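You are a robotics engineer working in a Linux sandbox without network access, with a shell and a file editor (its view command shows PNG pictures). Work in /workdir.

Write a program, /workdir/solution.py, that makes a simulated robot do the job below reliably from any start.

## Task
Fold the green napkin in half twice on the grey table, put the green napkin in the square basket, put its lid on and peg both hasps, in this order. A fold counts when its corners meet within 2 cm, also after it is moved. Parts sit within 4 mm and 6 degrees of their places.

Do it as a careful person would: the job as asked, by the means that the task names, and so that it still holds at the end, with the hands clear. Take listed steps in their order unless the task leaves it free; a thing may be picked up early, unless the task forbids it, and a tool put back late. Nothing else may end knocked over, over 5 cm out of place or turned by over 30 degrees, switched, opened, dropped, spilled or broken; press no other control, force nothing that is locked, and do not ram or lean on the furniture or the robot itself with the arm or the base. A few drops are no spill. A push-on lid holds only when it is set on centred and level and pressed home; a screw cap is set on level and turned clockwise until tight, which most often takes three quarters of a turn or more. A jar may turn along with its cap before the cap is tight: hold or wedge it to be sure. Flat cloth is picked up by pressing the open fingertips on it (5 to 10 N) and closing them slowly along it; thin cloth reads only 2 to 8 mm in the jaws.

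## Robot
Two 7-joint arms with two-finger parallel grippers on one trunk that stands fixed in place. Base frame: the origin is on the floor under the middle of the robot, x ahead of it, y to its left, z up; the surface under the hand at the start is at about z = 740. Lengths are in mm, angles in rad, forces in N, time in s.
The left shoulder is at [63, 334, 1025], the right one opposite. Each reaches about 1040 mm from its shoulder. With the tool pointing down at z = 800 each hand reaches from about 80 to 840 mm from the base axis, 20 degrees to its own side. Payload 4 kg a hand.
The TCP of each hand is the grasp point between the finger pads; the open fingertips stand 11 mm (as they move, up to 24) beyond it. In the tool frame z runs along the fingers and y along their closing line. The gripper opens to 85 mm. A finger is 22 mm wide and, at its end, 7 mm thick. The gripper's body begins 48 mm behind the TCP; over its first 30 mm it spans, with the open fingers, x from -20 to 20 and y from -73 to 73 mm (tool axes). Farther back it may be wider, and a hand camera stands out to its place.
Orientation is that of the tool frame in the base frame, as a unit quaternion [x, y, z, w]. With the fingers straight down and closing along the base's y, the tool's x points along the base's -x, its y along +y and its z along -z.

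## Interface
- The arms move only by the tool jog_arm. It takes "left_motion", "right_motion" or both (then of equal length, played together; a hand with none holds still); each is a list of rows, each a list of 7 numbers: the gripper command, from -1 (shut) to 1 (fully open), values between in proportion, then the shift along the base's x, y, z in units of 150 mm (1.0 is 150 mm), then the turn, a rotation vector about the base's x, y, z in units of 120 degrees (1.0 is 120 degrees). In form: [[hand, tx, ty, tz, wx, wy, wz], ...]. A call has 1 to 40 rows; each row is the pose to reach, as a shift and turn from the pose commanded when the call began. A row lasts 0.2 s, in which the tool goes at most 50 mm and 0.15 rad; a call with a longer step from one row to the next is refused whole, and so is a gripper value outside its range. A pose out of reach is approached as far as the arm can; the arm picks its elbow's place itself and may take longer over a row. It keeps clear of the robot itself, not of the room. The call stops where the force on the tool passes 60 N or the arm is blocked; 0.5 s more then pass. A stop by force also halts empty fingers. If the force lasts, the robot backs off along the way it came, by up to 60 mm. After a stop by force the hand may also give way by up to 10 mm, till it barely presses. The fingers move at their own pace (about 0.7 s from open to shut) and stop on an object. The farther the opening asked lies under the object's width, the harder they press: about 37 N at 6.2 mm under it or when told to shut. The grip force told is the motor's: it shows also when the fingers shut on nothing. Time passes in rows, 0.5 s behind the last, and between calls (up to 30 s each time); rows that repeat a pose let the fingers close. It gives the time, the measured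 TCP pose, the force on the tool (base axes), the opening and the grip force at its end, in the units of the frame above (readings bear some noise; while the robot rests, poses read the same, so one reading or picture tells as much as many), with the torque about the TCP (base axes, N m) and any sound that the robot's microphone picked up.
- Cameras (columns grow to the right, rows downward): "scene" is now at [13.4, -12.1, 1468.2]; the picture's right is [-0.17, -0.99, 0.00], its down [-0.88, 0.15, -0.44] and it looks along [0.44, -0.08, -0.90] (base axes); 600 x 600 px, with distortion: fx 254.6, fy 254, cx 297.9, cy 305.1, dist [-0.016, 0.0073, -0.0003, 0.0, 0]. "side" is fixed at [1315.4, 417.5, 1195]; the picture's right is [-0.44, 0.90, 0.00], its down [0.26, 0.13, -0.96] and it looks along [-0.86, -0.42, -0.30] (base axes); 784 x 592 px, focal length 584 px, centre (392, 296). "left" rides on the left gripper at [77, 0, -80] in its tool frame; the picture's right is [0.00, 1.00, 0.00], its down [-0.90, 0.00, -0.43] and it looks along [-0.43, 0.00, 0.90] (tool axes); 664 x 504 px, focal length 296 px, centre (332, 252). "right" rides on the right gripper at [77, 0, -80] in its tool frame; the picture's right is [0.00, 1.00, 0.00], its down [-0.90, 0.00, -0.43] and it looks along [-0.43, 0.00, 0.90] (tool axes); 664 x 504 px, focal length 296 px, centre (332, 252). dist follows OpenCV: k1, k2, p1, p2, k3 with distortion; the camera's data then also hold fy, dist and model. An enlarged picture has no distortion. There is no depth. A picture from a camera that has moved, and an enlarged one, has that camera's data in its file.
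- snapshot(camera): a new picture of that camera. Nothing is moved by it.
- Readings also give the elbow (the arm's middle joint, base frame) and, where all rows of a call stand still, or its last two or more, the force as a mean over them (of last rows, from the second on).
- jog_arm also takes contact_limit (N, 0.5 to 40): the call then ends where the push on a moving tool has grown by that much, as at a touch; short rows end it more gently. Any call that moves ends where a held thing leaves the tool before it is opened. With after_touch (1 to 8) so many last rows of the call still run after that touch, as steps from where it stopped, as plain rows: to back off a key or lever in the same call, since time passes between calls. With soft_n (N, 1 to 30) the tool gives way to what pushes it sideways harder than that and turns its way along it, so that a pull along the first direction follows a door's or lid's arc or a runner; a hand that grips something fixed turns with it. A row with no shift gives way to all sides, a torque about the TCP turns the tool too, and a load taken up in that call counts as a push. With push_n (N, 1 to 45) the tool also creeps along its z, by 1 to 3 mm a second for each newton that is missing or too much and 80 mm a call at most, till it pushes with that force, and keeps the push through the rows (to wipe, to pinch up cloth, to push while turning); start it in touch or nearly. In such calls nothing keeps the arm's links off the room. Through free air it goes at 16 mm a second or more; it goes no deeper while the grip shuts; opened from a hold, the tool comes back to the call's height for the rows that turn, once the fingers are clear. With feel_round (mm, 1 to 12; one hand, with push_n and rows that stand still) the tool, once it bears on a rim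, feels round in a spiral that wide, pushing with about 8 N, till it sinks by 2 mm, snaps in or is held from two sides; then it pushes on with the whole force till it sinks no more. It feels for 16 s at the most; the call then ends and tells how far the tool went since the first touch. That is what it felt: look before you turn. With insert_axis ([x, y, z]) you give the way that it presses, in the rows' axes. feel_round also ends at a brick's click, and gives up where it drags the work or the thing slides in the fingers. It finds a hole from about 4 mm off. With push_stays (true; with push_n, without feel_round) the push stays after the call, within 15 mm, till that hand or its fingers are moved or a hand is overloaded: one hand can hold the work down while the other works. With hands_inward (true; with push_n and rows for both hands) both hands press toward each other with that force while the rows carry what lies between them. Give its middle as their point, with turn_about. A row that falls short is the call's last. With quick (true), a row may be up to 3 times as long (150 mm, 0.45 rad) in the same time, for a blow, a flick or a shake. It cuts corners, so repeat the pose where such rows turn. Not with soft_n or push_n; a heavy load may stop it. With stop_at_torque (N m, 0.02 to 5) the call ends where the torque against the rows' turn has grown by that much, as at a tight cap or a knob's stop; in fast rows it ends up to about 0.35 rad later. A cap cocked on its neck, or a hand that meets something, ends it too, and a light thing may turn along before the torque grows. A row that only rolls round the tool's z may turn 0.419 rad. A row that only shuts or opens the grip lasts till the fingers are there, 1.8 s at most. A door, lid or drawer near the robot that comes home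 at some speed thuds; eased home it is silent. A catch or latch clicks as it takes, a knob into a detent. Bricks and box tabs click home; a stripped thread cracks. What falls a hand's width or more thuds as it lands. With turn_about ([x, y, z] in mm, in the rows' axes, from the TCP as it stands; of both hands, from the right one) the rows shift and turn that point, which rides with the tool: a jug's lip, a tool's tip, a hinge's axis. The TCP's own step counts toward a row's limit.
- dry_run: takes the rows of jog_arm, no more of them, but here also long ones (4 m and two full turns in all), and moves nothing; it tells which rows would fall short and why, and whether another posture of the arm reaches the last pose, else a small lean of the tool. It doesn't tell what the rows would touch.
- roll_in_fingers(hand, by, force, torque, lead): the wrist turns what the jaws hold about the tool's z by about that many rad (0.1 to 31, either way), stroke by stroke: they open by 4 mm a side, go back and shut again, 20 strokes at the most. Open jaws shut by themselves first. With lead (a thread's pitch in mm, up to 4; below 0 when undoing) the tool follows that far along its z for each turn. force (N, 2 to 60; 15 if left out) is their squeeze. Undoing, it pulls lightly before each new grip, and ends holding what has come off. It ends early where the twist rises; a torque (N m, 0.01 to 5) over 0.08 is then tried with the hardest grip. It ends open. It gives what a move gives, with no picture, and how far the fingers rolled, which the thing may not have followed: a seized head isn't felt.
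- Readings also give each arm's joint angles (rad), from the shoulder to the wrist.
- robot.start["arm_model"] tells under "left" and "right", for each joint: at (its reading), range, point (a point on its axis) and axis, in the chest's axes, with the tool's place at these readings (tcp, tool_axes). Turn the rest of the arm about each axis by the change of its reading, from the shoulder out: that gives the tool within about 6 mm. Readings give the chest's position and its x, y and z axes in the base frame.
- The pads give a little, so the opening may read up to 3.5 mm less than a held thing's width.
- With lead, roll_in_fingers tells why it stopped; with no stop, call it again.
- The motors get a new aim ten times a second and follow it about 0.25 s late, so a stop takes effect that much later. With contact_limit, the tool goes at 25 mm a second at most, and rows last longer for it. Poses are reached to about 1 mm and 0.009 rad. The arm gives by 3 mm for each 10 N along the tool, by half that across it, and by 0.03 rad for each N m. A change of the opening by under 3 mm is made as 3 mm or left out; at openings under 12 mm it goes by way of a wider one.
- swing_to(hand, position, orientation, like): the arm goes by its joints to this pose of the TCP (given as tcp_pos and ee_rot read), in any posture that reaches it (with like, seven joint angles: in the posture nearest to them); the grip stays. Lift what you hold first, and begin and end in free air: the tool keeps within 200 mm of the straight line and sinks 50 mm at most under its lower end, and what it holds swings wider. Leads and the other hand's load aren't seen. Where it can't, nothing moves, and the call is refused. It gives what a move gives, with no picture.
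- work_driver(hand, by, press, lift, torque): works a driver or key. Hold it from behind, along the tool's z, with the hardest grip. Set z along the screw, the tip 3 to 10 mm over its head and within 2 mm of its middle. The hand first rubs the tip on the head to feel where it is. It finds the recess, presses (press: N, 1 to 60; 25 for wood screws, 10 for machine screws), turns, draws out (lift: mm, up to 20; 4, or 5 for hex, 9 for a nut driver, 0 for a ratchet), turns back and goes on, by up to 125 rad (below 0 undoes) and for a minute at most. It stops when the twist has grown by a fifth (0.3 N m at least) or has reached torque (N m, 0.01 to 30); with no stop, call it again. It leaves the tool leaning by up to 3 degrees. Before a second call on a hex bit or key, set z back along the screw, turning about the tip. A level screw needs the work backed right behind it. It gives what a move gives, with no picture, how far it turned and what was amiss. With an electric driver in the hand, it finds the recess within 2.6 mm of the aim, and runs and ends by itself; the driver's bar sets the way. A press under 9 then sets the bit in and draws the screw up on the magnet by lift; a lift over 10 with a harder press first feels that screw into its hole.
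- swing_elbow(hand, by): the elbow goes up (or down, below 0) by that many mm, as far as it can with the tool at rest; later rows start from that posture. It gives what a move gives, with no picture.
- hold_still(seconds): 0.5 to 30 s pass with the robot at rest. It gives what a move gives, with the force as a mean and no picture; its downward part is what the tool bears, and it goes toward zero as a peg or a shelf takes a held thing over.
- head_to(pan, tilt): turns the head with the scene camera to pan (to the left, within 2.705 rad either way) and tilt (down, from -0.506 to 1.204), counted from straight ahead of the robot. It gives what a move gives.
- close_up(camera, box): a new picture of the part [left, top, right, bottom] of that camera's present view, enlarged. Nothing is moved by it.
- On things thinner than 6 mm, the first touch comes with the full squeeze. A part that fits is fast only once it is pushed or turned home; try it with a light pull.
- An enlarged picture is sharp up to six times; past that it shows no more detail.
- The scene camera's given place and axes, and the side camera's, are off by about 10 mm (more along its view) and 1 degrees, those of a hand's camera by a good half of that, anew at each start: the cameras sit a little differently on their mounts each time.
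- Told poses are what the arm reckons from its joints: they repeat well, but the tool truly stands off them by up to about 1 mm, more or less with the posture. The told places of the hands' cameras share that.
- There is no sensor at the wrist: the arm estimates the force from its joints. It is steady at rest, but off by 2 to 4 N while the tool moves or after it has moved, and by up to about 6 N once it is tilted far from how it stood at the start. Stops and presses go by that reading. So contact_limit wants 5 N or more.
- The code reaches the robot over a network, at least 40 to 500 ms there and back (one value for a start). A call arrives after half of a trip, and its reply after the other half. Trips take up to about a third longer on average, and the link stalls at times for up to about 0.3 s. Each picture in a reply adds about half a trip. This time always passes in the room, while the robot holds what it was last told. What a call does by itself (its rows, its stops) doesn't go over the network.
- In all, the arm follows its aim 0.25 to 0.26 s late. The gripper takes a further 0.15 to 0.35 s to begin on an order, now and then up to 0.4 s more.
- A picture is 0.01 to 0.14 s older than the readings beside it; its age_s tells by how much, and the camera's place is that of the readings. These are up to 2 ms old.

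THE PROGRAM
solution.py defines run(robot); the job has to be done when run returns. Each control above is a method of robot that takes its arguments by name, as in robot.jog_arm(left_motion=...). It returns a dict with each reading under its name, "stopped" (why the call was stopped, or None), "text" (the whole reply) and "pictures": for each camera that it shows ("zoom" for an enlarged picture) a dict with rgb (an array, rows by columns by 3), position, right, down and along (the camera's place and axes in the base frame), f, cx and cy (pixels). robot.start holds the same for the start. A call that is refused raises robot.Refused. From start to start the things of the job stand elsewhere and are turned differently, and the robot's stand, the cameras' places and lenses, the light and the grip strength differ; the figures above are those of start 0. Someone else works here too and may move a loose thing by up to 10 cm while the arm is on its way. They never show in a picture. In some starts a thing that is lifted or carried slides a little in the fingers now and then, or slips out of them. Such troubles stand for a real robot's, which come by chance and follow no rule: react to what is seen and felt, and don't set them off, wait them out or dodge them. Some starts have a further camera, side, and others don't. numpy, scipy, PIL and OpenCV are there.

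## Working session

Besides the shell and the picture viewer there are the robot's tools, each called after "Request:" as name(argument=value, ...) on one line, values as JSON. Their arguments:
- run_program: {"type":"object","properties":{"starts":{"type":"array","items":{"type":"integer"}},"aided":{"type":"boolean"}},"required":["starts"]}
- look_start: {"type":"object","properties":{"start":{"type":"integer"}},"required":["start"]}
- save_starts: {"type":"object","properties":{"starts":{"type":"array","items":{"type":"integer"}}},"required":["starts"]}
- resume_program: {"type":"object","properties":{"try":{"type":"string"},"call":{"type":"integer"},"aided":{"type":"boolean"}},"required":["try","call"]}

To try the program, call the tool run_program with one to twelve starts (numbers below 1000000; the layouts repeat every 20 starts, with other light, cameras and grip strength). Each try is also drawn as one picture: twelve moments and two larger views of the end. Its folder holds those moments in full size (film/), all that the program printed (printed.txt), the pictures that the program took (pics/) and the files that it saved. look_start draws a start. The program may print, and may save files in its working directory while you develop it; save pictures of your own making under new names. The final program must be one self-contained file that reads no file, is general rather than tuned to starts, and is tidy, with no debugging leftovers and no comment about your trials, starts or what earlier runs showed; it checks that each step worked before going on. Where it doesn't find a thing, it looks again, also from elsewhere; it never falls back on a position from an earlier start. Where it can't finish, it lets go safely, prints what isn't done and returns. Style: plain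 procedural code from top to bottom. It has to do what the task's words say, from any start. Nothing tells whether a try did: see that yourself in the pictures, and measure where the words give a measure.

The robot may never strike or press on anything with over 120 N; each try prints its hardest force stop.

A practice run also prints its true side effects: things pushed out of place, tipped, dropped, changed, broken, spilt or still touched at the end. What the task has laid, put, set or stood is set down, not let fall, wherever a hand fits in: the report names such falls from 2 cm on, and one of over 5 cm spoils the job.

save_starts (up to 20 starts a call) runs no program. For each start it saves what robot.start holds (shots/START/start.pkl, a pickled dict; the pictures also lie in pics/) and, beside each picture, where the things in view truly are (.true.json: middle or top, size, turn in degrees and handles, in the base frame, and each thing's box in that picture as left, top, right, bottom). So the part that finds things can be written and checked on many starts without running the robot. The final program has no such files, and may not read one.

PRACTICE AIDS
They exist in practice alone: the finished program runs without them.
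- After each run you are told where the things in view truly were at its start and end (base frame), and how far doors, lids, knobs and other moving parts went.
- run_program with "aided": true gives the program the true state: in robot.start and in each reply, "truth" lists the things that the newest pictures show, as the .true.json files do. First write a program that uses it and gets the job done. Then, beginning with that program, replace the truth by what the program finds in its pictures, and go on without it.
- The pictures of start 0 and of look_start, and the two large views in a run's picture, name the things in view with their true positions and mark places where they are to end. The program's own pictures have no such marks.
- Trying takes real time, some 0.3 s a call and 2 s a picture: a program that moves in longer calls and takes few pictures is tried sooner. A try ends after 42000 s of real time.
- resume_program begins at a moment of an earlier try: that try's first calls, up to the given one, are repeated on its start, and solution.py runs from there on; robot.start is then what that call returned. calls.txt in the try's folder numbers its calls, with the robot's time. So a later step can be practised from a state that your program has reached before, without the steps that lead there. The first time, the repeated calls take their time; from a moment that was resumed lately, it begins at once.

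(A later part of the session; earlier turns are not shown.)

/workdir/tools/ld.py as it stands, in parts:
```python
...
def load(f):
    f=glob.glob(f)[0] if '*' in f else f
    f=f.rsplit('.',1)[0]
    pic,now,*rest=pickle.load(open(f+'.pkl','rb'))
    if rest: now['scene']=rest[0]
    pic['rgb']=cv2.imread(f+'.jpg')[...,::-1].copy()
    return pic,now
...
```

```bash
cd /workdir; cat prog/f_shut.py; diff prog_064/e_fold.py prog/e_fold.py; cat tools/dry.py; cat tools/lg.sh tools/ed.py
```

```text
# ---------------------------------------------------------------- the lid and the pegs

def put_lid_on(robot):
    """The left hand brings the lid to where the right one reaches it, and that sets it on the basket."""
    for attempt in range(5):
        clear = np.vstack(outlines(scene["basket"]))[:, 1].max() + 175
        middle = np.array([max(scene["near"] + 170, 450), max(np.clip(scene["lane"] + 20, -50, 185), clear)])
        hand = "left" if scene["lid"][0][1] > middle[1] + 40 else "right"
        step_aside(robot, "right" if hand == "left" else "left")
        shift_lid(robot, hand, middle, scene["basket"][1], lambda lid: length(lid[0] - middle) < 40)
        step_aside(robot, "left")
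        locate_basket(robot)
        centre, yaw = scene["basket"]
        if not locate(robot, "right", "lid", LID_Z, 3):
            continue
        down = carry_lid(robot, "right", centre + min(attempt, 2) * unit(dice.uniform(-np.pi, np.pi)), yaw, SHUT_Z)
        if down and locate(robot, "right", "lid", SHUT_Z, 2):
            if length(scene["lid"][0] - centre) < 8 and abs(nearest(scene["lid"][1] - yaw, 0, np.pi)) < 0.05:
                return
    raise Failed("the lid would not sit on the basket")


def best_turn(point, lean, yaws):
    """Of these yaws the orientation, leaning toward its camera, with which the right hand best reaches a peg's head at point."""
    parts = np.array([[0, 32, 5], [0, -32, 5], [0, 55, -35], [0, -55, -35], [20, 73, -70], [20, -73, -70], [-20, 73, -70], [-20, -73, -70], [105, 0, -85]])
    options = []
    for yaw in yaws:
        rot, twist = tool(yaw, lean * unit(yaw)), abs(nearest(yaw - bearing("right", point), 0, 2 * np.pi))
        room = min(max(-inside(outlines(scene["lid"])[0], part[:2]), 5 * (part[2] - SHUT_Z)) for part in point + rot.apply(parts))
        if twist < 2.5 and room > 4 and all(reaches("right", point + z * UP - 15 * rot.apply(UP), rot) for z in (0, 50)):
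            options.append((twist - min(room, 25) / 10, rot))
    return min(options, key=lambda option: option[0])[1] if options else None


def peg_plan(head, shank, goal):
    """The orientations in which to take a peg and to set it upright at goal; shank is the way a lying peg points, else None."""
    round_about = np.arange(-np.pi, np.pi, 0.15)
    for lean in (0, 0.15, -0.15, 0.3, -0.3, 0.45, -0.45) if shank is None else (-0.85, -0.7, -0.95):
        take = best_turn(head, lean, round_about if shank is None else [shank])
        put = best_turn(goal, lean if shank is None else lean + 1.38, round_about)
        if take is not None and put is not None:
            return take, put
    return None


def take_peg(robot, head, rot, lying):
    """Grips a peg by its head. Gives the TCP's place from the head in the tool's axes, or None."""
    offset = np.array([4, 0, -17] if lying else [0, 0, -15])
    move(robot, right=[pose("right", at(head, 850), rot) + (45,), (head + rot.apply(offset) + 32 * UP, rot)])
    stopped = move(robot, contact_limit=6, right=[(head + rot.apply(offset),)])
    if not stopped or length(where("right") - head - rot.apply(offset)) < 5:
        offset = rot.inv().apply(where("right") - head)
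        move(robot, right=[(None, None, 0)])
        rep('peg', ['right'])  #D
        if 19 < gap("right") < 26:
            return offset
    move(robot, right=[(None, None, 45), (where("right") + 70 * UP,)])
    return None


def carry_peg(robot, goal, rot, offset):
    """Carries the held peg clear of the lid and its knob, and lowers its head to goal. Tells if it got there."""
    above = where("right") + (SHUT_Z + 70 - where("right")[2] + 30) * UP
    aim = goal + rot.apply(offset)
    move(robot, right=[(above,), (at(aim, above[2]), rot), (aim + 33 * UP,)])
    see(robot, 'overhole', 'right')  #D
    return gap("right") > 15 and set_down(robot, "right", aim[:2], aim[2] + 4)


def peg_hasp(robot, hole, spot):
    """Takes the peg that is near spot and puts it in the hole; if it doesn't go in, it is set back on the table.

    A peg that lies so that the hand can't set it upright is only laid down anew, a better way round.
    """
    level = SHUT_Z if inside(outlines(scene["lid"])[0], spot) > 0 else TABLE_Z
    for _ in range(3):
        pic = look_down(robot, "right", spot, level + 190, bearing("right", spot))
        seen = pegs_in(pic, spot, 110, level + 25)
        if not seen:
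            return
        spot, shank = min(seen, key=lambda peg: length(peg[0] - spot))
        if length(spot - pic["position"][:2]) < 25:
            break
    lying = length(shank) > 23
    head = at(spot, level + (11.5 if lying else 32))
    head[:2] = on_plane(pic, project(pic, at(spot, level + 25)[None]), head[2])[0]
    log('PEG', J(head, 1), 'shank', J(shank), 'cam', J(pic['position']), truth('peg'))  #D
    goal, spare = at(hole, SHUT_Z + 9), np.array([max(scene["near"] + 150, 440), scene["basket"][0][1] + 270])
    plan = peg_plan(head, heading(shank) if lying else None, goal)
    if plan is None and lying:
        goal, take = at(spare, TABLE_Z + 11.5), pose("right", head, tool(nearest(heading(shank), bearing("right", head), np.pi)))[1]
        plan = take, Rotation.from_euler("z", bearing("right", spare) - np.pi / 2 - heading(shank)) * take
    if plan is None:
        raise Failed("a peg or its hasp is out of reach")
    offset = take_peg(robot, head, plan[0], lying)
    if offset is None:
        return
    if V.get('drop'): return drop_peg(robot, spare)  #D
    if not carry_peg(robot, goal, plan[1], offset) and gap("right") > 15 and goal[2] > RIM_Z:
        carry_peg(robot, at(spare, TABLE_Z + 32), plan[1], offset)
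    move(robot, right=[(None, None, 40), (where("right") - 40 * facing("right").apply(UP) + 30 * UP,)])


def peg_hasps(robot):
    for _ in range(9):
        pic = locate(robot, "right", "lid", SHUT_Z)
        if pic is None:
            raise Failed("the lid no longer sits on the basket")
        scene["basket"] = scene["lid"]
        heads = [head for head, _ in pegs_in(pic, scene["lid"][0], 200, SHUT_Z + 12)]
        empty = [hole for hole in holes() if all(length(head - hole) > 6 for head in heads)]
        log('EMPTY', J(empty, 1), 'heads', J(heads, 1), truth('peg'))  #D
        if not empty:
            return
        hole = min(empty, key=lambda hole: length(hole - SHOULDER["right"][:2]))
        peg_hasp(robot, hole, min(loose_pegs(robot, 1), key=lambda peg: length(peg - SHOULDER["right"][:2])))
    raise Failed("a peg would not go into its hasp")


def withdraw(robot):
    """Sets down whatever is held, opens the hands and lifts them clear."""
    for hand in HANDS:
        if grip[hand] < 5:
            move(robot, cloth=True, contact_limit=6, **{hand: [(at(where(hand), TABLE_Z + TIP + 2),)]})
            move(robot, **{hand: [(None, None, 45)]})
        move(robot, **{hand: [pose(hand, at(tip_of(hand), max(tip_of(hand)[2], 1000)), facing(hand)) + (max(grip[hand], 45),)]})


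def run(robot):
    note(robot.start)
    begin(robot)  #D
    steps = [("folding the napkin and putting it in the basket", stow_napkin), ("putting the lid on", put_lid_on), ("pegging the hasps", peg_hasps)]
    try:
        for hand in HANDS:
            stand_ready(robot, hand)
        calibrate(robot)
        clear_lane(robot)
        if V.get('nocloth'): steps.pop(0)  #D
        if V.get("nolid"): del steps[1:]  #D
        while steps:
            steps[0][1](robot)
            log('DONE', steps[0][0], 't=%.0f' % now['t'])  #D
            steps.pop(0)
    except (Failed, robot.Refused) as reason:
        print(f"Stopped: {reason}. Not done: {', '.join(name for name, _ in steps)}.")
        log('FAILED', reason)  #D
    withdraw(robot)
18c18
<     end, run = np.array([np.clip(in_basket(45, 300)[0] - 30, 440, 520), scene["lane"]]), V['run']
---
>     end, run = np.array([np.clip(in_basket(0, 270)[0] - 68, 430, 550), scene["lane"]]), V['run']
40c40
<         poses.append(pose("right", at(pivot, 786) + radius * ray + 33 * down, Rotation.from_matrix(np.c_[ray, np.cross(down, ray), down])))
---
>         poses.append(pose("right", at(pivot + (0, V['yoff'] * angle / np.pi), 786) + radius * ray + 33 * down, Rotation.from_matrix(np.c_[ray, np.cross(down, ray), down])))
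56c56
<     rims = patches(opened(cloth_in(pic, expected, 120, TABLE_Z + 3), 1), expected)
---
>     rims = patches(cloth_in(pic, expected, 120, TABLE_Z + 3), expected)
68,79d67
< def set_creases(robot, rim):
<     """Presses the packet's two folded edges flat, so that its layers keep their places when it is moved."""
<     outline = corners_of(rim)
<     step_aside(robot, "left")
<     for end, share in V['iron']:
<         along = heading(outline[end] - outline[2])
<         out = unit(along + np.pi / 2 * np.sign(end - 2))
<         spot = outline[2] + share * (outline[end] - outline[2]) - 7 * out
<         press(robot, one_hand("right", spot, nearest(heading(out), bearing("right", spot), np.pi)), 38, 11 * out, 8)
<         if 'truth' in robot.start: photo(robot, 'right'); log('IRON', end, share, meet(), truth('napkin')[-6:])  #D
< 
< 
92,97c80,88
< def scoop(robot, rim):
<     """Takes all four layers at the packet's closed corner: one finger pins them while the other raises the corner against it."""
<     outline = corners_of(rim)
<     inward = unit(heading(outline[0] - outline[2]))
<     pinned = outline[2] + (((rim - outline[2]) @ inward).min() + 45) * inward
<     hold = one_hand("right", pinned, heading(inward) - np.pi / 2)
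---
> def scoop(robot, outline):
>     """Takes all four layers in the middle of the second fold.
> 
>     One finger pins them. The hand is tipped so that the other runs on the table and raises the fold against it.
>     """
>     yaw = heading(outline[1] - outline[2])
>     inward = unit(yaw + np.pi / 2)
>     pinned = at(outline[1:3].mean(0) + 40 * inward, TABLE_Z + 3)
>     tipped = pose("right", pinned, tool(yaw, -0.05 * inward), -unit(yaw))[1]
100c91,92
<         return poses_of(hold, TABLE_Z - shortening(width), middle=pinned - width / 2 * inward)["right"][:2]
---
>         rot = leaning((0.05 - min(3 / (width + 7), 0.2)) * inward) * tipped
>         return pinned + rot.apply([0, width / 2, shortening(width) - TIP]), rot
102,105c94,98
<     first, rot = at_opening(57)
<     if not move(robot, right=[(first + z * UP, rot, 57) for z in (80, 40, 4)]):
<         widths = np.r_[[57] * 4, np.linspace(57, 8, 13), 4, 0, 0, 0]
<         rows = [(at_opening(max(width, 4))[0] - first + where("right"), rot, order) for width, order in zip(widths, np.r_[widths[1:], 0])]
---
>     first = at_opening(52)[0]
>     if not move(robot, right=[(first + z * UP, tipped, 52) for z in (80, 40, 3)]):
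>         widths = np.r_[[52] * 4, np.linspace(52, 8, 12), 4, 0, 0, 0]
>         poses = [at_opening(max(width, 4)) for width in widths]
>         rows = [(pos - first + where("right"), rot, order) for (pos, rot), order in zip(poses, np.r_[widths[1:], 0])]
109,111c102,104
<     rep('SCOOP')  #D
<     hold["middle"] = tip_of("right")[:2]
<     if 1.8 < gap("right") < 15:
---
>     rep('SCOOP', ['right'])  #D
>     hold = one_hand("right", tip_of("right")[:2], yaw)
>     if 2.5 < gap("right") < 15:
118,127c111,122
<     """Draws the packet by its closed corner over the basket's left wall. The hand turns so that the rest always trails it."""
<     trail = 110
<     first, last = unit(hold["line"] - np.pi / 2), in_basket(0, 0) - in_basket(0, 1)
<     start, gate = hold["middle"] - trail * first, in_basket(45, 235 + trail)
<     knots = np.array([start, start + first * length(gate - start) / 4, gate - last * length(gate - start) / 4, gate])
<     steps = [poses_of(hold, 765)]
<     for s in np.linspace(0, 1, 21)[1:]:
<         tail = np.array([(1 - s) ** 3, 3 * s * (1 - s) ** 2, 3 * s * s * (1 - s), s ** 3]) @ knots
<         way = heading(np.array([(1 - s) ** 2, 2 * s * (1 - s), s * s]) @ np.diff(knots, axis=0))
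<         steps.append(poses_of(hold, 765 + 10 * s ** 4, middle=tail + trail * unit(way), line=way + np.pi / 2))
---
>     """Draws the packet low over the basket's left wall and lays it down. The hand turns so that the packet always trails it."""
>     start, first = hold["middle"], unit(hold["line"] - np.pi / 2)
>     gate, last = in_basket(0, 130), in_basket(0, 0) - in_basket(0, 1)
>     third = length(gate - start) / 3
>     knots = np.array([start, start + third * first, gate - third * last, gate])
>     path = [np.array([(1 - s) ** 3, 3 * s * (1 - s) ** 2, 3 * s * s * (1 - s), s ** 3]) @ knots for s in np.linspace(0, 1, 11)]
>     tail, steps = start - 110 * first, []
>     for point in path + [in_basket(0, v) for v in (100, 70, 30, -10, -40, -58)]:
>         way = unit(heading(point - tail))
>         tail = point - 110 * way
>         z = np.interp((in_basket(0, 0) - point) @ last, (-58, -40, -10, 30, 120, 180, 215, 260), (753, 774, 797, 818, 836, 830, 802, 765))
>         steps.append(poses_of(hold, z, middle=point, line=heading(way) + np.pi / 2))
129,146c124,127
<     carry(robot, steps, speed=150)
<     see(robot, 'Tgate')  #D
<     steps = []
<     for u, v, z in V['path']:
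<         way = heading(in_basket(u, v) - tail)
<         tail = in_basket(u, v) - trail * unit(way)
<         steps.append(poses_of(hold, z, middle=in_basket(u, v), line=way + np.pi / 2))
<     carry(robot, steps, speed=150)
<     rep('HAULED')  #D
<     stroke(robot, hold, [(at(unit(way) * w / 2, 0), w) for w in (14, 20, 20, 20)] + [(at(unit(way) * 10, z), 20) for z in (25, 50, 80, 120)])
< 
< 
< def look_into_basket(robot):
<     """The picture and the outline of the cloth that lies in the basket or over its wall, or None for that."""
<     pic = locate(robot, "right", "basket", RIM_Z, 2) or photo(robot, "right")
<     centre = scene["basket"][0]
<     rims = patches(opened(cloth_in(pic, centre, 200, TABLE_Z + 12), 2), centre)
<     return pic, rims[0] if rims and area(rims[0]) > 0.05 * NAPKIN ** 2 else None
---
>     if not carry(robot, steps[:-3], speed=150):
>         carry(robot, steps[-3:], contact_limit=8)
>     rep('HAULED', ['right'])  #D
>     stroke(robot, hold, [(at(way * w / 2, 0), w) for w in (14, 20, 20, 20)] + [(at(way * 10, z), 20) for z in (25, 50, 80, 120)])
151,153c132,135
<     for inset in (0, 15, 30):
<         spots = np.array([in_basket(u, v) for u in range(-60, 61, 10) for v in range(-60, 61, 10)])
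<         spot = max(spots, key=lambda spot: min(inside(rim, spot), 38 + inset) + 0.1 * (spot @ (1, 1)))
---
>     spots = np.array([in_basket(u, v) for u in range(-60, 61, 10) for v in range(-60, 61, 10)])
>     step_aside(robot, "left")
>     for inset in (38, 53, 68):
>         spot = max(spots, key=lambda spot: min(inside(rim, spot), inset) + 0.1 * spot.sum())
156d137
<             step_aside(robot, "left")
163a145,174
> def stow_packet(robot, pattern, slack):
>     """Puts the packet in the basket and tells if it lies there with its corners together. If not, it is pulled open on the table."""
>     for tries_left in range(4, -1, -1):
>         locate_basket(robot)
>         rim, views = survey(robot, 85)
>         outline, walls = corners_of(rim), outlines(scene["basket"])[0]
>         if not (tries_left and inside(walls, outline[1:3].mean(0)) < -130 and corners_meet(views["left"], rim, 0, pattern, TABLE_Z, slack)):
>             break
>         move(robot, left=[pose("left", at((540, scene["lane"] + 300), 1000), tool(0, (0, 0.5)))])
>         hold = scoop(robot, outline)
>         if not hold:
>             continue
>         haul(robot, hold)
>         pic = locate(robot, "right", "basket", RIM_Z, 2) or photo(robot, "right")
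>         centre, yaw = scene["basket"]
>         rims = patches(cloth_in(pic, centre, 200, TABLE_Z + 10), centre)
>         if rims and area(rims[0]) > 0.05 * NAPKIN ** 2 and inside(rims[0], centre) > -75:
>             within = min(inside(outlines(scene["basket"])[0], point) for point in rims[0][::10]) > -3
>             if corners_meet(pic, rims[0], nearest(yaw, 0, np.pi / 2), pattern, TABLE_Z + 5, slack) and within and not V.pop('force', 0):
>                 return True
>             if now['t'] > V['limit']: return True  #D
>             fetch_out(robot, rims[0])
>             clear_lane(robot)
>             return False
>     plan = tip_hold(rim, unit(np.pi / 4), (45, 85))
>     if plan:
>         spread(robot, *plan)
>     return False
> 
> 
167,168c178
<     for attempt in range(V['attempts']):
<         slack = min(attempt, 3) + V['slack']
---
>     for attempt in range(7):
170c180,182
<         folds = fold_twice(robot, corners, middles, pattern, slack)
---
>         folds = fold_twice(robot, corners, middles, pattern, attempt)
>         if folds == 2 and stow_packet(robot, pattern, attempt):
>             return
172,201d183
<         if folds < 2:
<             continue
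<         locate_basket(robot)
<         hold = None
<         for look in range(4):
<             rim, views = survey(robot, 85)
<             if not corners_meet(views["left"], rim, 0, pattern, TABLE_Z, slack + 10 * (look == 0)):
<                 break
<             if look == 0:
<                 set_creases(robot, rim)
<                 continue
<             move(robot, left=[pose("left", at((540, scene["lane"] + 300), 1000), tool(0, (0, 0.5)))])
<             hold = scoop(robot, rim)
<             if hold:
<                 break
<         if not hold:
<             plan = tip_hold(rim, unit(np.pi / 4), (45, 85))
<             if now['t'] > V['limit'] or attempt == V['attempts'] - 1 or V.get('once'): return  #D
<             if plan:
<                 spread(robot, *plan)
<             continue
<         haul(robot, hold)
<         pic, rim = look_into_basket(robot)
<         if rim is not None:
<             walls, yaw = outlines(scene["basket"])[0], nearest(scene["basket"][1], 0, np.pi / 2)
<             if corners_meet(pic, rim, yaw, pattern, TABLE_Z + 5, slack) and min(inside(walls, point) for point in rim[::10]) > -3:
<                 return
<             if now['t'] > V['limit'] or attempt == V['attempts'] - 1 or V.get('once'): return  #D
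<             fetch_out(robot, rim)
<         clear_lane(robot)
"""Dry run with stubbed perception: finds plain errors and poses out of reach."""
import sys,os,json,traceback; sys.path.insert(0,'/workdir/tools')
import numpy as np, fake
os.makedirs('/tmp/dry',exist_ok=True); os.chdir('/tmp/dry')
src=open('/workdir/solution.py').read()
for k in (map(int,sys.argv[1:]) if len(sys.argv)>1 else range(20)):
    G={}; exec(compile(src,'solution.py','exec'),G); g=type('o',(),G)
    T=json.load(open(f'/workdir/shots/{k}/pics/000_scene.true.json'))['things']
    th=lambda n:[t for t in T if t['name']==n]
    W=dict(lid=(np.array(th('plaited lid')[0]['centre'][:2]),np.radians(th('plaited lid')[0]['yaw']+90)),basket=(np.array(th('plaited basket')[0]['centre'][:2]),np.radians(th('plaited basket')[0]['yaw']+90)),pegs=[np.array(t['centre'][:2]) for t in th('basket peg')],stage='flat')
    r=fake.Fake(k); r.start.pop('truth',None)
    def photo(robot,hand):
        rot=G['facing'](hand); return dict(rgb=np.zeros((504,664,3),np.uint8),position=G['where'](hand)+rot.apply([77,0,-80]),right=rot.apply([0,1,0]),down=rot.apply([-.9,0,-.43]),along=rot.apply([-.43,0,.9]),f=296,cx=332,cy=252,white=np.ones(3))
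    G['photo']=photo
    def find_plaited(robot,hand,top):
        G['look_down'](robot,hand,np.array([540,G['SIDE'][hand]*260]),1090); return W['lid' if hand=='left' else 'basket'][0]
    G['find_plaited']=find_plaited; G['mount_error']=lambda *a:np.zeros(6)
    G['plaited_in']=lambda pic,guess,top:((lambda t:(t[0],G['nearest'](t[1],0,np.pi)))(W['basket' if top==800 else 'lid']),238,1)
    G['knob_in']=lambda pic,guess,z:W['lid'][0]
    G['pegs_in']=lambda pic,c,half,z:[(p,np.array([5,0])) for p in W['pegs'] if np.abs(p-c).max()<half]
    cl=G['carry_lid']
    def carry_lid(robot,hand,xy,yaw,top):
        W['g']=25; W['z']=781; W['z2']=top+29; d=cl(robot,hand,xy,yaw,top); W['lid']=G['scene']['lid']; W['g']=3.2; W['z']=None; return d
    G['carry_lid']=carry_lid
    tp=G['take_peg']
    def take_peg(robot,head,rot,lying):
        W['g']=22; W['z']=None; W['i']=np.argmin([np.linalg.norm(p-head[:2]) for p in W['pegs']]); return tp(robot,head,rot,lying)
    G['take_peg']=take_peg
    cp=G['carry_peg']
    def carry_peg(robot,goal,rot,offset): W['pegs'][W['i']]=goal[:2]; return cp(robot,goal,rot,offset)
    G['carry_peg']=carry_peg
    ja=r.jog_arm
    def jog(**kw):
        o=ja(**kw)
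        for h in ('left','right'):
            r.st[h+'_gripper_width']=max(r.st[h+'_gripper_width'],W.get('g',3.2))
            if 'contact_limit' in kw and W.get('z') and h+'_motion' in kw:
                r.st[h+'_tcp_pos'][2]=W['z'] if kw[h+'_motion'][0][0]>-.9 else W['z2']
        return r.out()
    r.jog_arm=jog
    sq=lambda c,yaw,s:np.concatenate([np.linspace(a,b,200) for a,b in zip(G['rectangle'](c,yaw,s,s),np.roll(G['rectangle'](c,yaw,s,s),1,0))])
    N=[0]
    def survey(robot,aside=0.):
        c=np.array([480,G['scene']['lane']+aside]); G['move'](robot,**{h:[G['pose'](h,G['at'](c+(0,G['SIDE'][h]*130),1026),G['tool'](G['SIDE'][h]*np.pi/2))+(50,)] for h in G['HANDS']})
        v={h:photo(robot,h) for h in G['HANDS']}; N[0]+=1; lane=G['scene']['lane']
        if aside: return sq(np.array([W['fold']+70,lane+88]),0,178),v
        if N[0]<3: return sq(np.array([480,lane]),0.3*N[0],300),v
        return sq(np.array([480,lane]),0.02,352),v
    G['survey']=survey
    G['on_pattern']=lambda pic,guess,*a:(np.array(guess,float),0.1)
    fa=G['fold_across']
    def fold_across(robot,m):
        h=fa(robot,m); W['fold']=h['middle'][0]; return h
    G['fold_across']=fold_across
    def cloth_in(pic,c,half,z):
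        m=np.zeros((2*half+1,)*2,bool)
        if half==120: m[:124,:124]=1
        else: m[half-88:half+88,half-88:half+88]=1
        return m
    G['cloth_in']=cloth_in
    rp=G['read_pattern']; E=[0]
    def read_pattern(v,c):
        a,b,p=rp(v,c); E[0]+=1
        if E[0]<=6: i=E[0]%4; a=a.copy(); a[i]+=10*G['CORNERS'][i]
        return a,b,p
    G['read_pattern']=read_pattern
    bg=G['begin']
    def begin(robot): bg(robot); G['V']['limit']=9999
    G['begin']=begin
    try: G['run'](r)
    except Exception: traceback.print_exc()
    G['LOG'].close(); L=open('log.txt').read()
    seen=set(); bad=[b for b in r.bad if (b[0],b[1]) not in seen and not seen.add((b[0],b[1]))]
    print(k,'t=%.0f'%r.st['t'],'done',L.count('DONE'),'lane %.0f'%G['scene']['lane'],bad)
#!/bin/bash
# lg.sh run pattern starts... : compact log lines
r=$1; p=$2; shift 2
for s in "$@"; do echo "== $s"; grep -E "$p" runs/${r}_start$s/log.txt | sed -E 's/,74[012]\]/]/g; s/stopped stopped in row [0-9]+ /STOP /; s/; the commanded.*//; s/wall=[0-9]+ //' | cut -c1-${W:-175}; done
def sub(f,a,b,n=1):
    s=open('/workdir/prog/'+f).read(); assert s.count(a)>=1,(f,a); open('/workdir/prog/'+f,'w').write(s.replace(a,b) if n==0 else s.replace(a,b,n))
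def between(f,a,b,new):
    s=open('/workdir/prog/'+f).read(); i=s.index(a); j=s.index(b,i) if b else len(s); open('/workdir/prog/'+f,'w').write(s[:i]+new+s[j:])
```

```bash
cd /workdir; cat runs/069_start64/log.txt | cut -c1-220; cat runs/068_start64/log.txt | cut -c1-220; cat /tmp/b.py
```

```text
 212 START MEET 17/17 D[673,273,742] CBA [3,-1,0] [5,-3,1] [16,-5,2]
 224 SCOOP wall=106 l [539.3,406.1,1021.6] F[1,-1,2] w50.3 g0 q7 0.4 | r [543.5,132.4,766.5] F[-2,-2,8] w3.5 g15 q7 -1.6
 229 Z gate side MEET 13/13 D[618,153,744] CBA [3,1,0] [6,1,0] [13,0,1] tip [539,395,1000] w50.3/3.5
 232 Z h2 side MEET 14/14 D[608,-10,741] CBA [4,0,0] [7,0,1] [13,-6,2] tip [539,395,1000] w50.3/3.5
 232   rel MEET 14/14 D[608,-10,741] CBA [3,-2,0] [5,-4,1] [6,-13,2]
 234 Z h4 side MEET 15/14 D[581,-162,787] CBA [11,-1,-2] [-3,0,4] [2,-2,3] tip [539,394,1000] w50.3/3.5
 234   rel MEET 15/14 D[581,-162,787] CBA [8,-8,-2] [-2,2,4] [0,-3,3]
 236 Z h6 side MEET 16/13 D[590,-163,763] CBA [9,-1,-6] [-4,1,3] [0,-3,1] tip [539,394,1000] w50.3/3.5
 236   rel MEET 16/13 D[590,-163,763] CBA [6,-6,-6] [-3,3,3] [-2,-2,1]
 236 HAULED wall=340 r [563.4,-350.8,791.5] F[-1,1,0] w3.5 g14 q7 -0.6
 241 TOP end MEET 15/13 D[590,-164,762] CBA [9,-1,-5] [-4,0,3] [0,-4,1]
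 241 END MEET 15/13 D[590,-164,762] CBA [6,-6,-5] [-3,2,3] [-2,-3,1]
 246 SPUN wall=416 r [573.0,-273.9,758.3] F[2,-3,4] w85.0 g0 q7 -0.5
 250 TOP end MEET 11/11 D[669,-205,749] CBA [5,-6,0] [-2,3,1] [-5,-4,2]
 250 END2 MEET 11/11 D[669,-205,749] CBA [6,-5,0] [-2,3,1] [-5,-5,2]
 212 Z start side MEET 17/17 D[673,273,742] CBA [3,-1,0] [5,-3,1] [16,-5,2] tip [480,310,1026] w50.3/50.3
 226 SLID wall=1254 l [762.3,12.5,755.5] F[1,0,6] w85.0 g0 q7 -0.3
 230 SLID to [-9,4] -0.10 MEET 17/17 D[829,108,742] CBA [3,-1,-1] [6,-3,1] [16,-6,2]
 241 SCOOP wall=1376 l [540.2,405.2,1021.1] F[3,-4,0] w85.0 g0 q7 0.3 | r [708.5,-48.4,766.4] F[-2,-2,8] w3.9 g15 q7 -1.1
 241 Z shut side MEET 17/17 D[827,107,742] CBA [4,-1,-1] [6,-3,1] [16,-5,2] tip [540,393,1000] w85.0/3.9
 241 SHUT MEET 17/17 D[827,107,742] CBA [4,-2,-1] [5,-4,1] [15,-8,2]
 244 Z h2 side MEET 13/13 D[688,-58,743] CBA [3,0,0] [6,-2,0] [12,-5,2] tip [541,393,1000] w85.0/3.5
 247 Z h4 side MEET 18/8 D[623,-171,806] CBA [4,-1,-6] [-4,1,9] [-3,-2,11] tip [541,394,1000] w85.0/3.5
 249 HAULED wall=1522 r [522.5,-346.0,777.7] F[1,-2,0] w3.5 g14 q7 -0.6
 249 Z down side MEET 13/4 D[590,-167,761] CBA [0,0,-5] [-4,1,7] [-1,0,7] tip [541,394,1000] w85.0/3.5
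 254 TOP end MEET 9/7 D[582,-174,755] CBA [2,0,-1] [-5,1,5] [-2,0,5]
 254 END MEET 9/7 D[582,-174,755] CBA [2,0,-1] [-5,2,5] [-2,0,5]
import re,glob,sys
# per run: sequence of spread outcomes
for run in sys.argv[1:]:
  for d in sorted(glob.glob(f'/workdir/runs/{run}_*')):
    L=open(d+'/log.txt').read().split('\n'); out=[]; 
    for i,l in enumerate(L):
        if ' HOLD ' in l:
            two="'left', 'right')" in l.split('[')[0]; ah=float(l.split()[-1]); line=float(re.search(r'line (-?[\d.]+)',l)[1])
            out.append((' ' if two else ' 1')+('A' if ah>0 else 'B')+('' if abs(line-1.57)<0.7 else 'l' if line<1 else 'r'))
        elif ' SHAPE ' in l:
            a=float(re.search(r'area ([\d.]+)',l)[1]); 
            if ' FLAT ' in L[i+1]:
                m=list(map(int,re.search(r'missing \[([^\]]*)\]',L[i+1])[1].split(','))); sk=int(re.search(r'skew (-?\d+)',L[i+1])[1])
                out.append(':'+(''.join(n for n,x in zip(('FL','FR','NR','NL'),m[:4]) if x>9) or 'ok%d'%sk)+('e' if max(map(abs,m[4:]))>=8 else ''))
            else: out.append(':%d'%(a*100))
        elif 'FOLD1' in l: out.append(' FOLD@%s '%l.split()[0])
    print(d.split('/')[-1].replace('_start',':'),''.join(out))
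```

```bash
cd /workdir; cat > /tmp/lay.py <<'E'
import json, numpy as np
for k in range(20):
    T=json.load(open(f'/workdir/shots/{k}/pics/000_scene.true.json'))['things']
    th=lambda n:[t for t in T if t['name']==n]
    b=th('plaited basket')[0]; c=np.array(b['centre'][:2]); y=np.radians(b['yaw']+90); a=(y+np.pi/4)%(np.pi/2)-np.pi/4
    A=np.array([[np.cos(a),np.sin(a)],[-np.sin(a),np.cos(a)]])
    pegs=[np.array(t['centre'][:2]) for t in th('basket peg')]
    side=abs(np.sin(y))>0.7
    out=np.array([[118,118],[-118,118]]+([[22,152],[-22,152]] if side else []))@A+c
    lane=max(out[:,1].max(),max(p[1] for p in pegs)+30)+215
    print(k,c.round(),'yaw %.0f'%np.degrees(a),'hasp side' if side else 'hasp near','pegs uv',[((p-c)@A.T).round().tolist() for p in pegs],'lane %.0f'%lane,'gate',(c+np.array([0,345])@A).round(), [t['name'] for t in T if t['name'] not in('plaited basket','plaited lid','basket peg','green napkin')])
E
python /tmp/lay.py
```

```text
0 [ 550. -334.] yaw 13 hasp near pegs uv [[-210.0, 126.0], [-237.0, -39.0]] lane 23 gate [472.   2.] ['grey table', 'square basket', 'folded blue t-shirt', 'folded blue t-shirt']
1 [ 571. -274.] yaw 8 hasp near pegs uv [[-229.0, 62.0], [-250.0, -84.0]] lane 74 gate [523.  68.] ['grey table', 'square basket', 'folded blue t-shirt', 'folded blue t-shirt']
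2 [ 474. -359.] yaw -2 hasp side pegs uv [[-183.0, 46.0], [-170.0, -134.0]] lane 9 gate [486. -14.] ['grey table', 'square basket', 'folded blue t-shirt', 'folded blue t-shirt', 'small yellow t-shirt']
3 [ 500. -276.] yaw 6 hasp near pegs uv [[-217.0, 60.0], [-206.0, -59.0]] lane 69 gate [464.  67.] ['grey table', 'square basket', 'folded blue t-shirt', 'folded blue t-shirt', 'small yellow t-shirt']
4 [ 572. -274.] yaw -7 hasp side pegs uv [[-244.0, 22.0], [-235.0, -103.0]] lane 95 gate [614.  68.] ['grey table', 'square basket', 'folded blue t-shirt', 'folded blue t-shirt']
5 [ 611. -371.] yaw -5 hasp near pegs uv [[-209.0, 36.0], [-236.0, -97.0]] lane -28 gate [641. -27.] ['grey table', 'square basket', 'folded blue t-shirt', 'folded blue t-shirt']
6 [ 506. -314.] yaw 6 hasp near pegs uv [[-198.0, 32.0], [-231.0, -106.0]] lane 31 gate [470.  29.] ['grey table', 'square basket', 'folded blue t-shirt', 'folded blue t-shirt']
7 [ 497. -365.] yaw -2 hasp side pegs uv [[-189.0, 51.0], [-206.0, -140.0]] lane 3 gate [509. -20.] ['grey table', 'square basket', 'folded blue t-shirt', 'folded blue t-shirt', 'small yellow t-shirt']
8 [ 498. -323.] yaw -8 hasp near pegs uv [[-210.0, 14.0], [-203.0, -112.0]] lane 25 gate [546.  19.] ['grey table', 'square basket', 'folded blue t-shirt', 'folded blue t-shirt']
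9 [ 577. -287.] yaw 3 hasp near pegs uv [[-230.0, 74.0], [-224.0, -93.0]] lane 52 gate [559.  58.] ['grey table', 'square basket', 'folded blue t-shirt', 'folded blue t-shirt']
10 [ 564. -326.] yaw 12 hasp near pegs uv [[-211.0, 86.0], [-256.0, -56.0]] lane 29 gate [492.  11.] ['grey table', 'square basket', 'folded blue t-shirt', 'folded blue t-shirt']
11 [ 527. -251.] yaw 21 hasp near pegs uv [[-217.0, 92.0], [-265.0, -19.0]] lane 116 gate [403.  71.] ['grey table', 'square basket', 'folded blue t-shirt', 'folded blue t-shirt']
12 [ 615. -208.] yaw -13 hasp near pegs uv [[-208.0, -23.0], [-174.0, -176.0]] lane 149 gate [693. 128.] ['grey table', 'square basket', 'folded blue t-shirt', 'folded blue t-shirt']
13 [ 584. -287.] yaw -7 hasp near pegs uv [[-237.0, 6.0], [-231.0, -127.0]] lane 60 gate [626.  55.] ['grey table', 'square basket', 'folded blue t-shirt', 'folded blue t-shirt']
14 [ 574. -292.] yaw 11 hasp side pegs uv [[-207.0, 53.0], [-264.0, -58.0]] lane 76 gate [508.  47.] ['grey table', 'square basket', 'folded blue t-shirt', 'folded blue t-shirt']
15 [ 472. -259.] yaw -10 hasp side pegs uv [[-201.0, 0.0], [-154.0, -139.0]] lane 110 gate [532.  81.] ['grey table', 'square basket', 'folded blue t-shirt', 'folded blue t-shirt']
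16 [ 528. -202.] yaw -2 hasp near pegs uv [[-211.0, 53.0], [-247.0, -67.0]] lane 135 gate [540. 143.] ['grey table', 'square basket', 'folded blue t-shirt', 'folded blue t-shirt', 'small yellow t-shirt']
17 [ 477. -249.] yaw -7 hasp near pegs uv [[-259.0, 17.0], [-245.0, -108.0]] lane 98 gate [519.  93.] ['grey table', 'square basket', 'folded blue t-shirt', 'folded blue t-shirt', 'small yellow t-shirt']
18 [ 570. -264.] yaw -1 hasp near pegs uv [[-220.0, 92.0], [-247.0, -49.0]] lane 77 gate [576.  81.] ['grey table', 'square basket', 'folded blue t-shirt', 'folded blue t-shirt']
19 [ 564. -446.] yaw -8 hasp near pegs uv [[-253.0, 39.0], [-190.0, -85.0]] lane -98 gate [ 612. -104.] ['grey table', 'square basket', 'folded blue t-shirt', 'folded blue t-shirt']
```

```bash
cd /workdir; cat > /tmp/lay2.py <<'E'
import json, numpy as np
for k in range(20):
    T=json.load(open(f'/workdir/shots/{k}/pics/000_scene.true.json'))['things']
    print(k,[(t['name'][:12],np.round(t.get('centre',t.get('top',[0]))).astype(int).tolist()) for t in T if 'shirt' in t['name']])
E
python /tmp/lay2.py; ls runs/065_start4 | head -30; cat runs/065_start4/report.txt 2>/dev/null | head
```

```text
0 [('folded blue ', [481, -605, 771]), ('folded blue ', [480, -613, 750])]
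1 [('folded blue ', [481, -555, 771]), ('folded blue ', [480, -563, 750])]
2 [('folded blue ', [431, -655, 771]), ('folded blue ', [430, -663, 750]), ('small yellow', [793, -681, 772])]
3 [('folded blue ', [431, -555, 771]), ('folded blue ', [430, -563, 750]), ('small yellow', [793, -581, 772])]
4 [('folded blue ', [481, -555, 771]), ('folded blue ', [480, -563, 750])]
5 [('folded blue ', [531, -655, 771]), ('folded blue ', [530, -663, 750])]
6 [('folded blue ', [431, -605, 771]), ('folded blue ', [430, -613, 750])]
7 [('folded blue ', [431, -655, 771]), ('folded blue ', [430, -663, 750]), ('small yellow', [793, -681, 772])]
8 [('folded blue ', [431, -605, 771]), ('folded blue ', [430, -613, 750])]
9 [('folded blue ', [481, -555, 771]), ('folded blue ', [480, -563, 750])]
10 [('folded blue ', [481, -605, 771]), ('folded blue ', [480, -613, 750])]
11 [('folded blue ', [431, -555, 771]), ('folded blue ', [430, -563, 750])]
12 [('folded blue ', [531, -505, 771]), ('folded blue ', [530, -513, 750])]
13 [('folded blue ', [481, -555, 771]), ('folded blue ', [480, -563, 750])]
14 [('folded blue ', [481, -605, 771]), ('folded blue ', [480, -613, 750])]
15 [('folded blue ', [431, -555, 771]), ('folded blue ', [430, -563, 750])]
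16 [('folded blue ', [431, -455, 771]), ('folded blue ', [430, -463, 750]), ('small yellow', [793, -481, 772])]
17 [('folded blue ', [381, -505, 771]), ('folded blue ', [380, -513, 750]), ('small yellow', [743, -531, 772])]
18 [('folded blue ', [481, -505, 771]), ('folded blue ', [480, -513, 750])]
19 [('folded blue ', [481, -705, 771]), ('folded blue ', [480, -713, 750])]
calls.txt
film
film.png
log.txt
p01_left_look_down.jpg
p01_left_look_down.pkl
p02_right_look_down.jpg
p02_right_look_down.pkl
p03_left_calibrate.jpg
p03_left_calibrate.pkl
p04_right_calibrate.jpg
p04_right_calibrate.pkl
p05_left_calibrate.jpg
p05_left_calibrate.pkl
p06_right_calibrate.jpg
p06_right_calibrate.pkl
p07_left_calibrate.jpg
p07_left_calibrate.pkl
p08_right_calibrate.jpg
p08_right_calibrate.pkl
p09_left_calibrate.jpg
p09_left_calibrate.pkl
p10_right_calibrate.jpg
p10_right_calibrate.pkl
p11_right_look_down.jpg
p11_right_look_down.pkl
p12_right_look_down.jpg
p12_right_look_down.pkl
p13_left_look_down.jpg
p13_left_look_down.pkl
```

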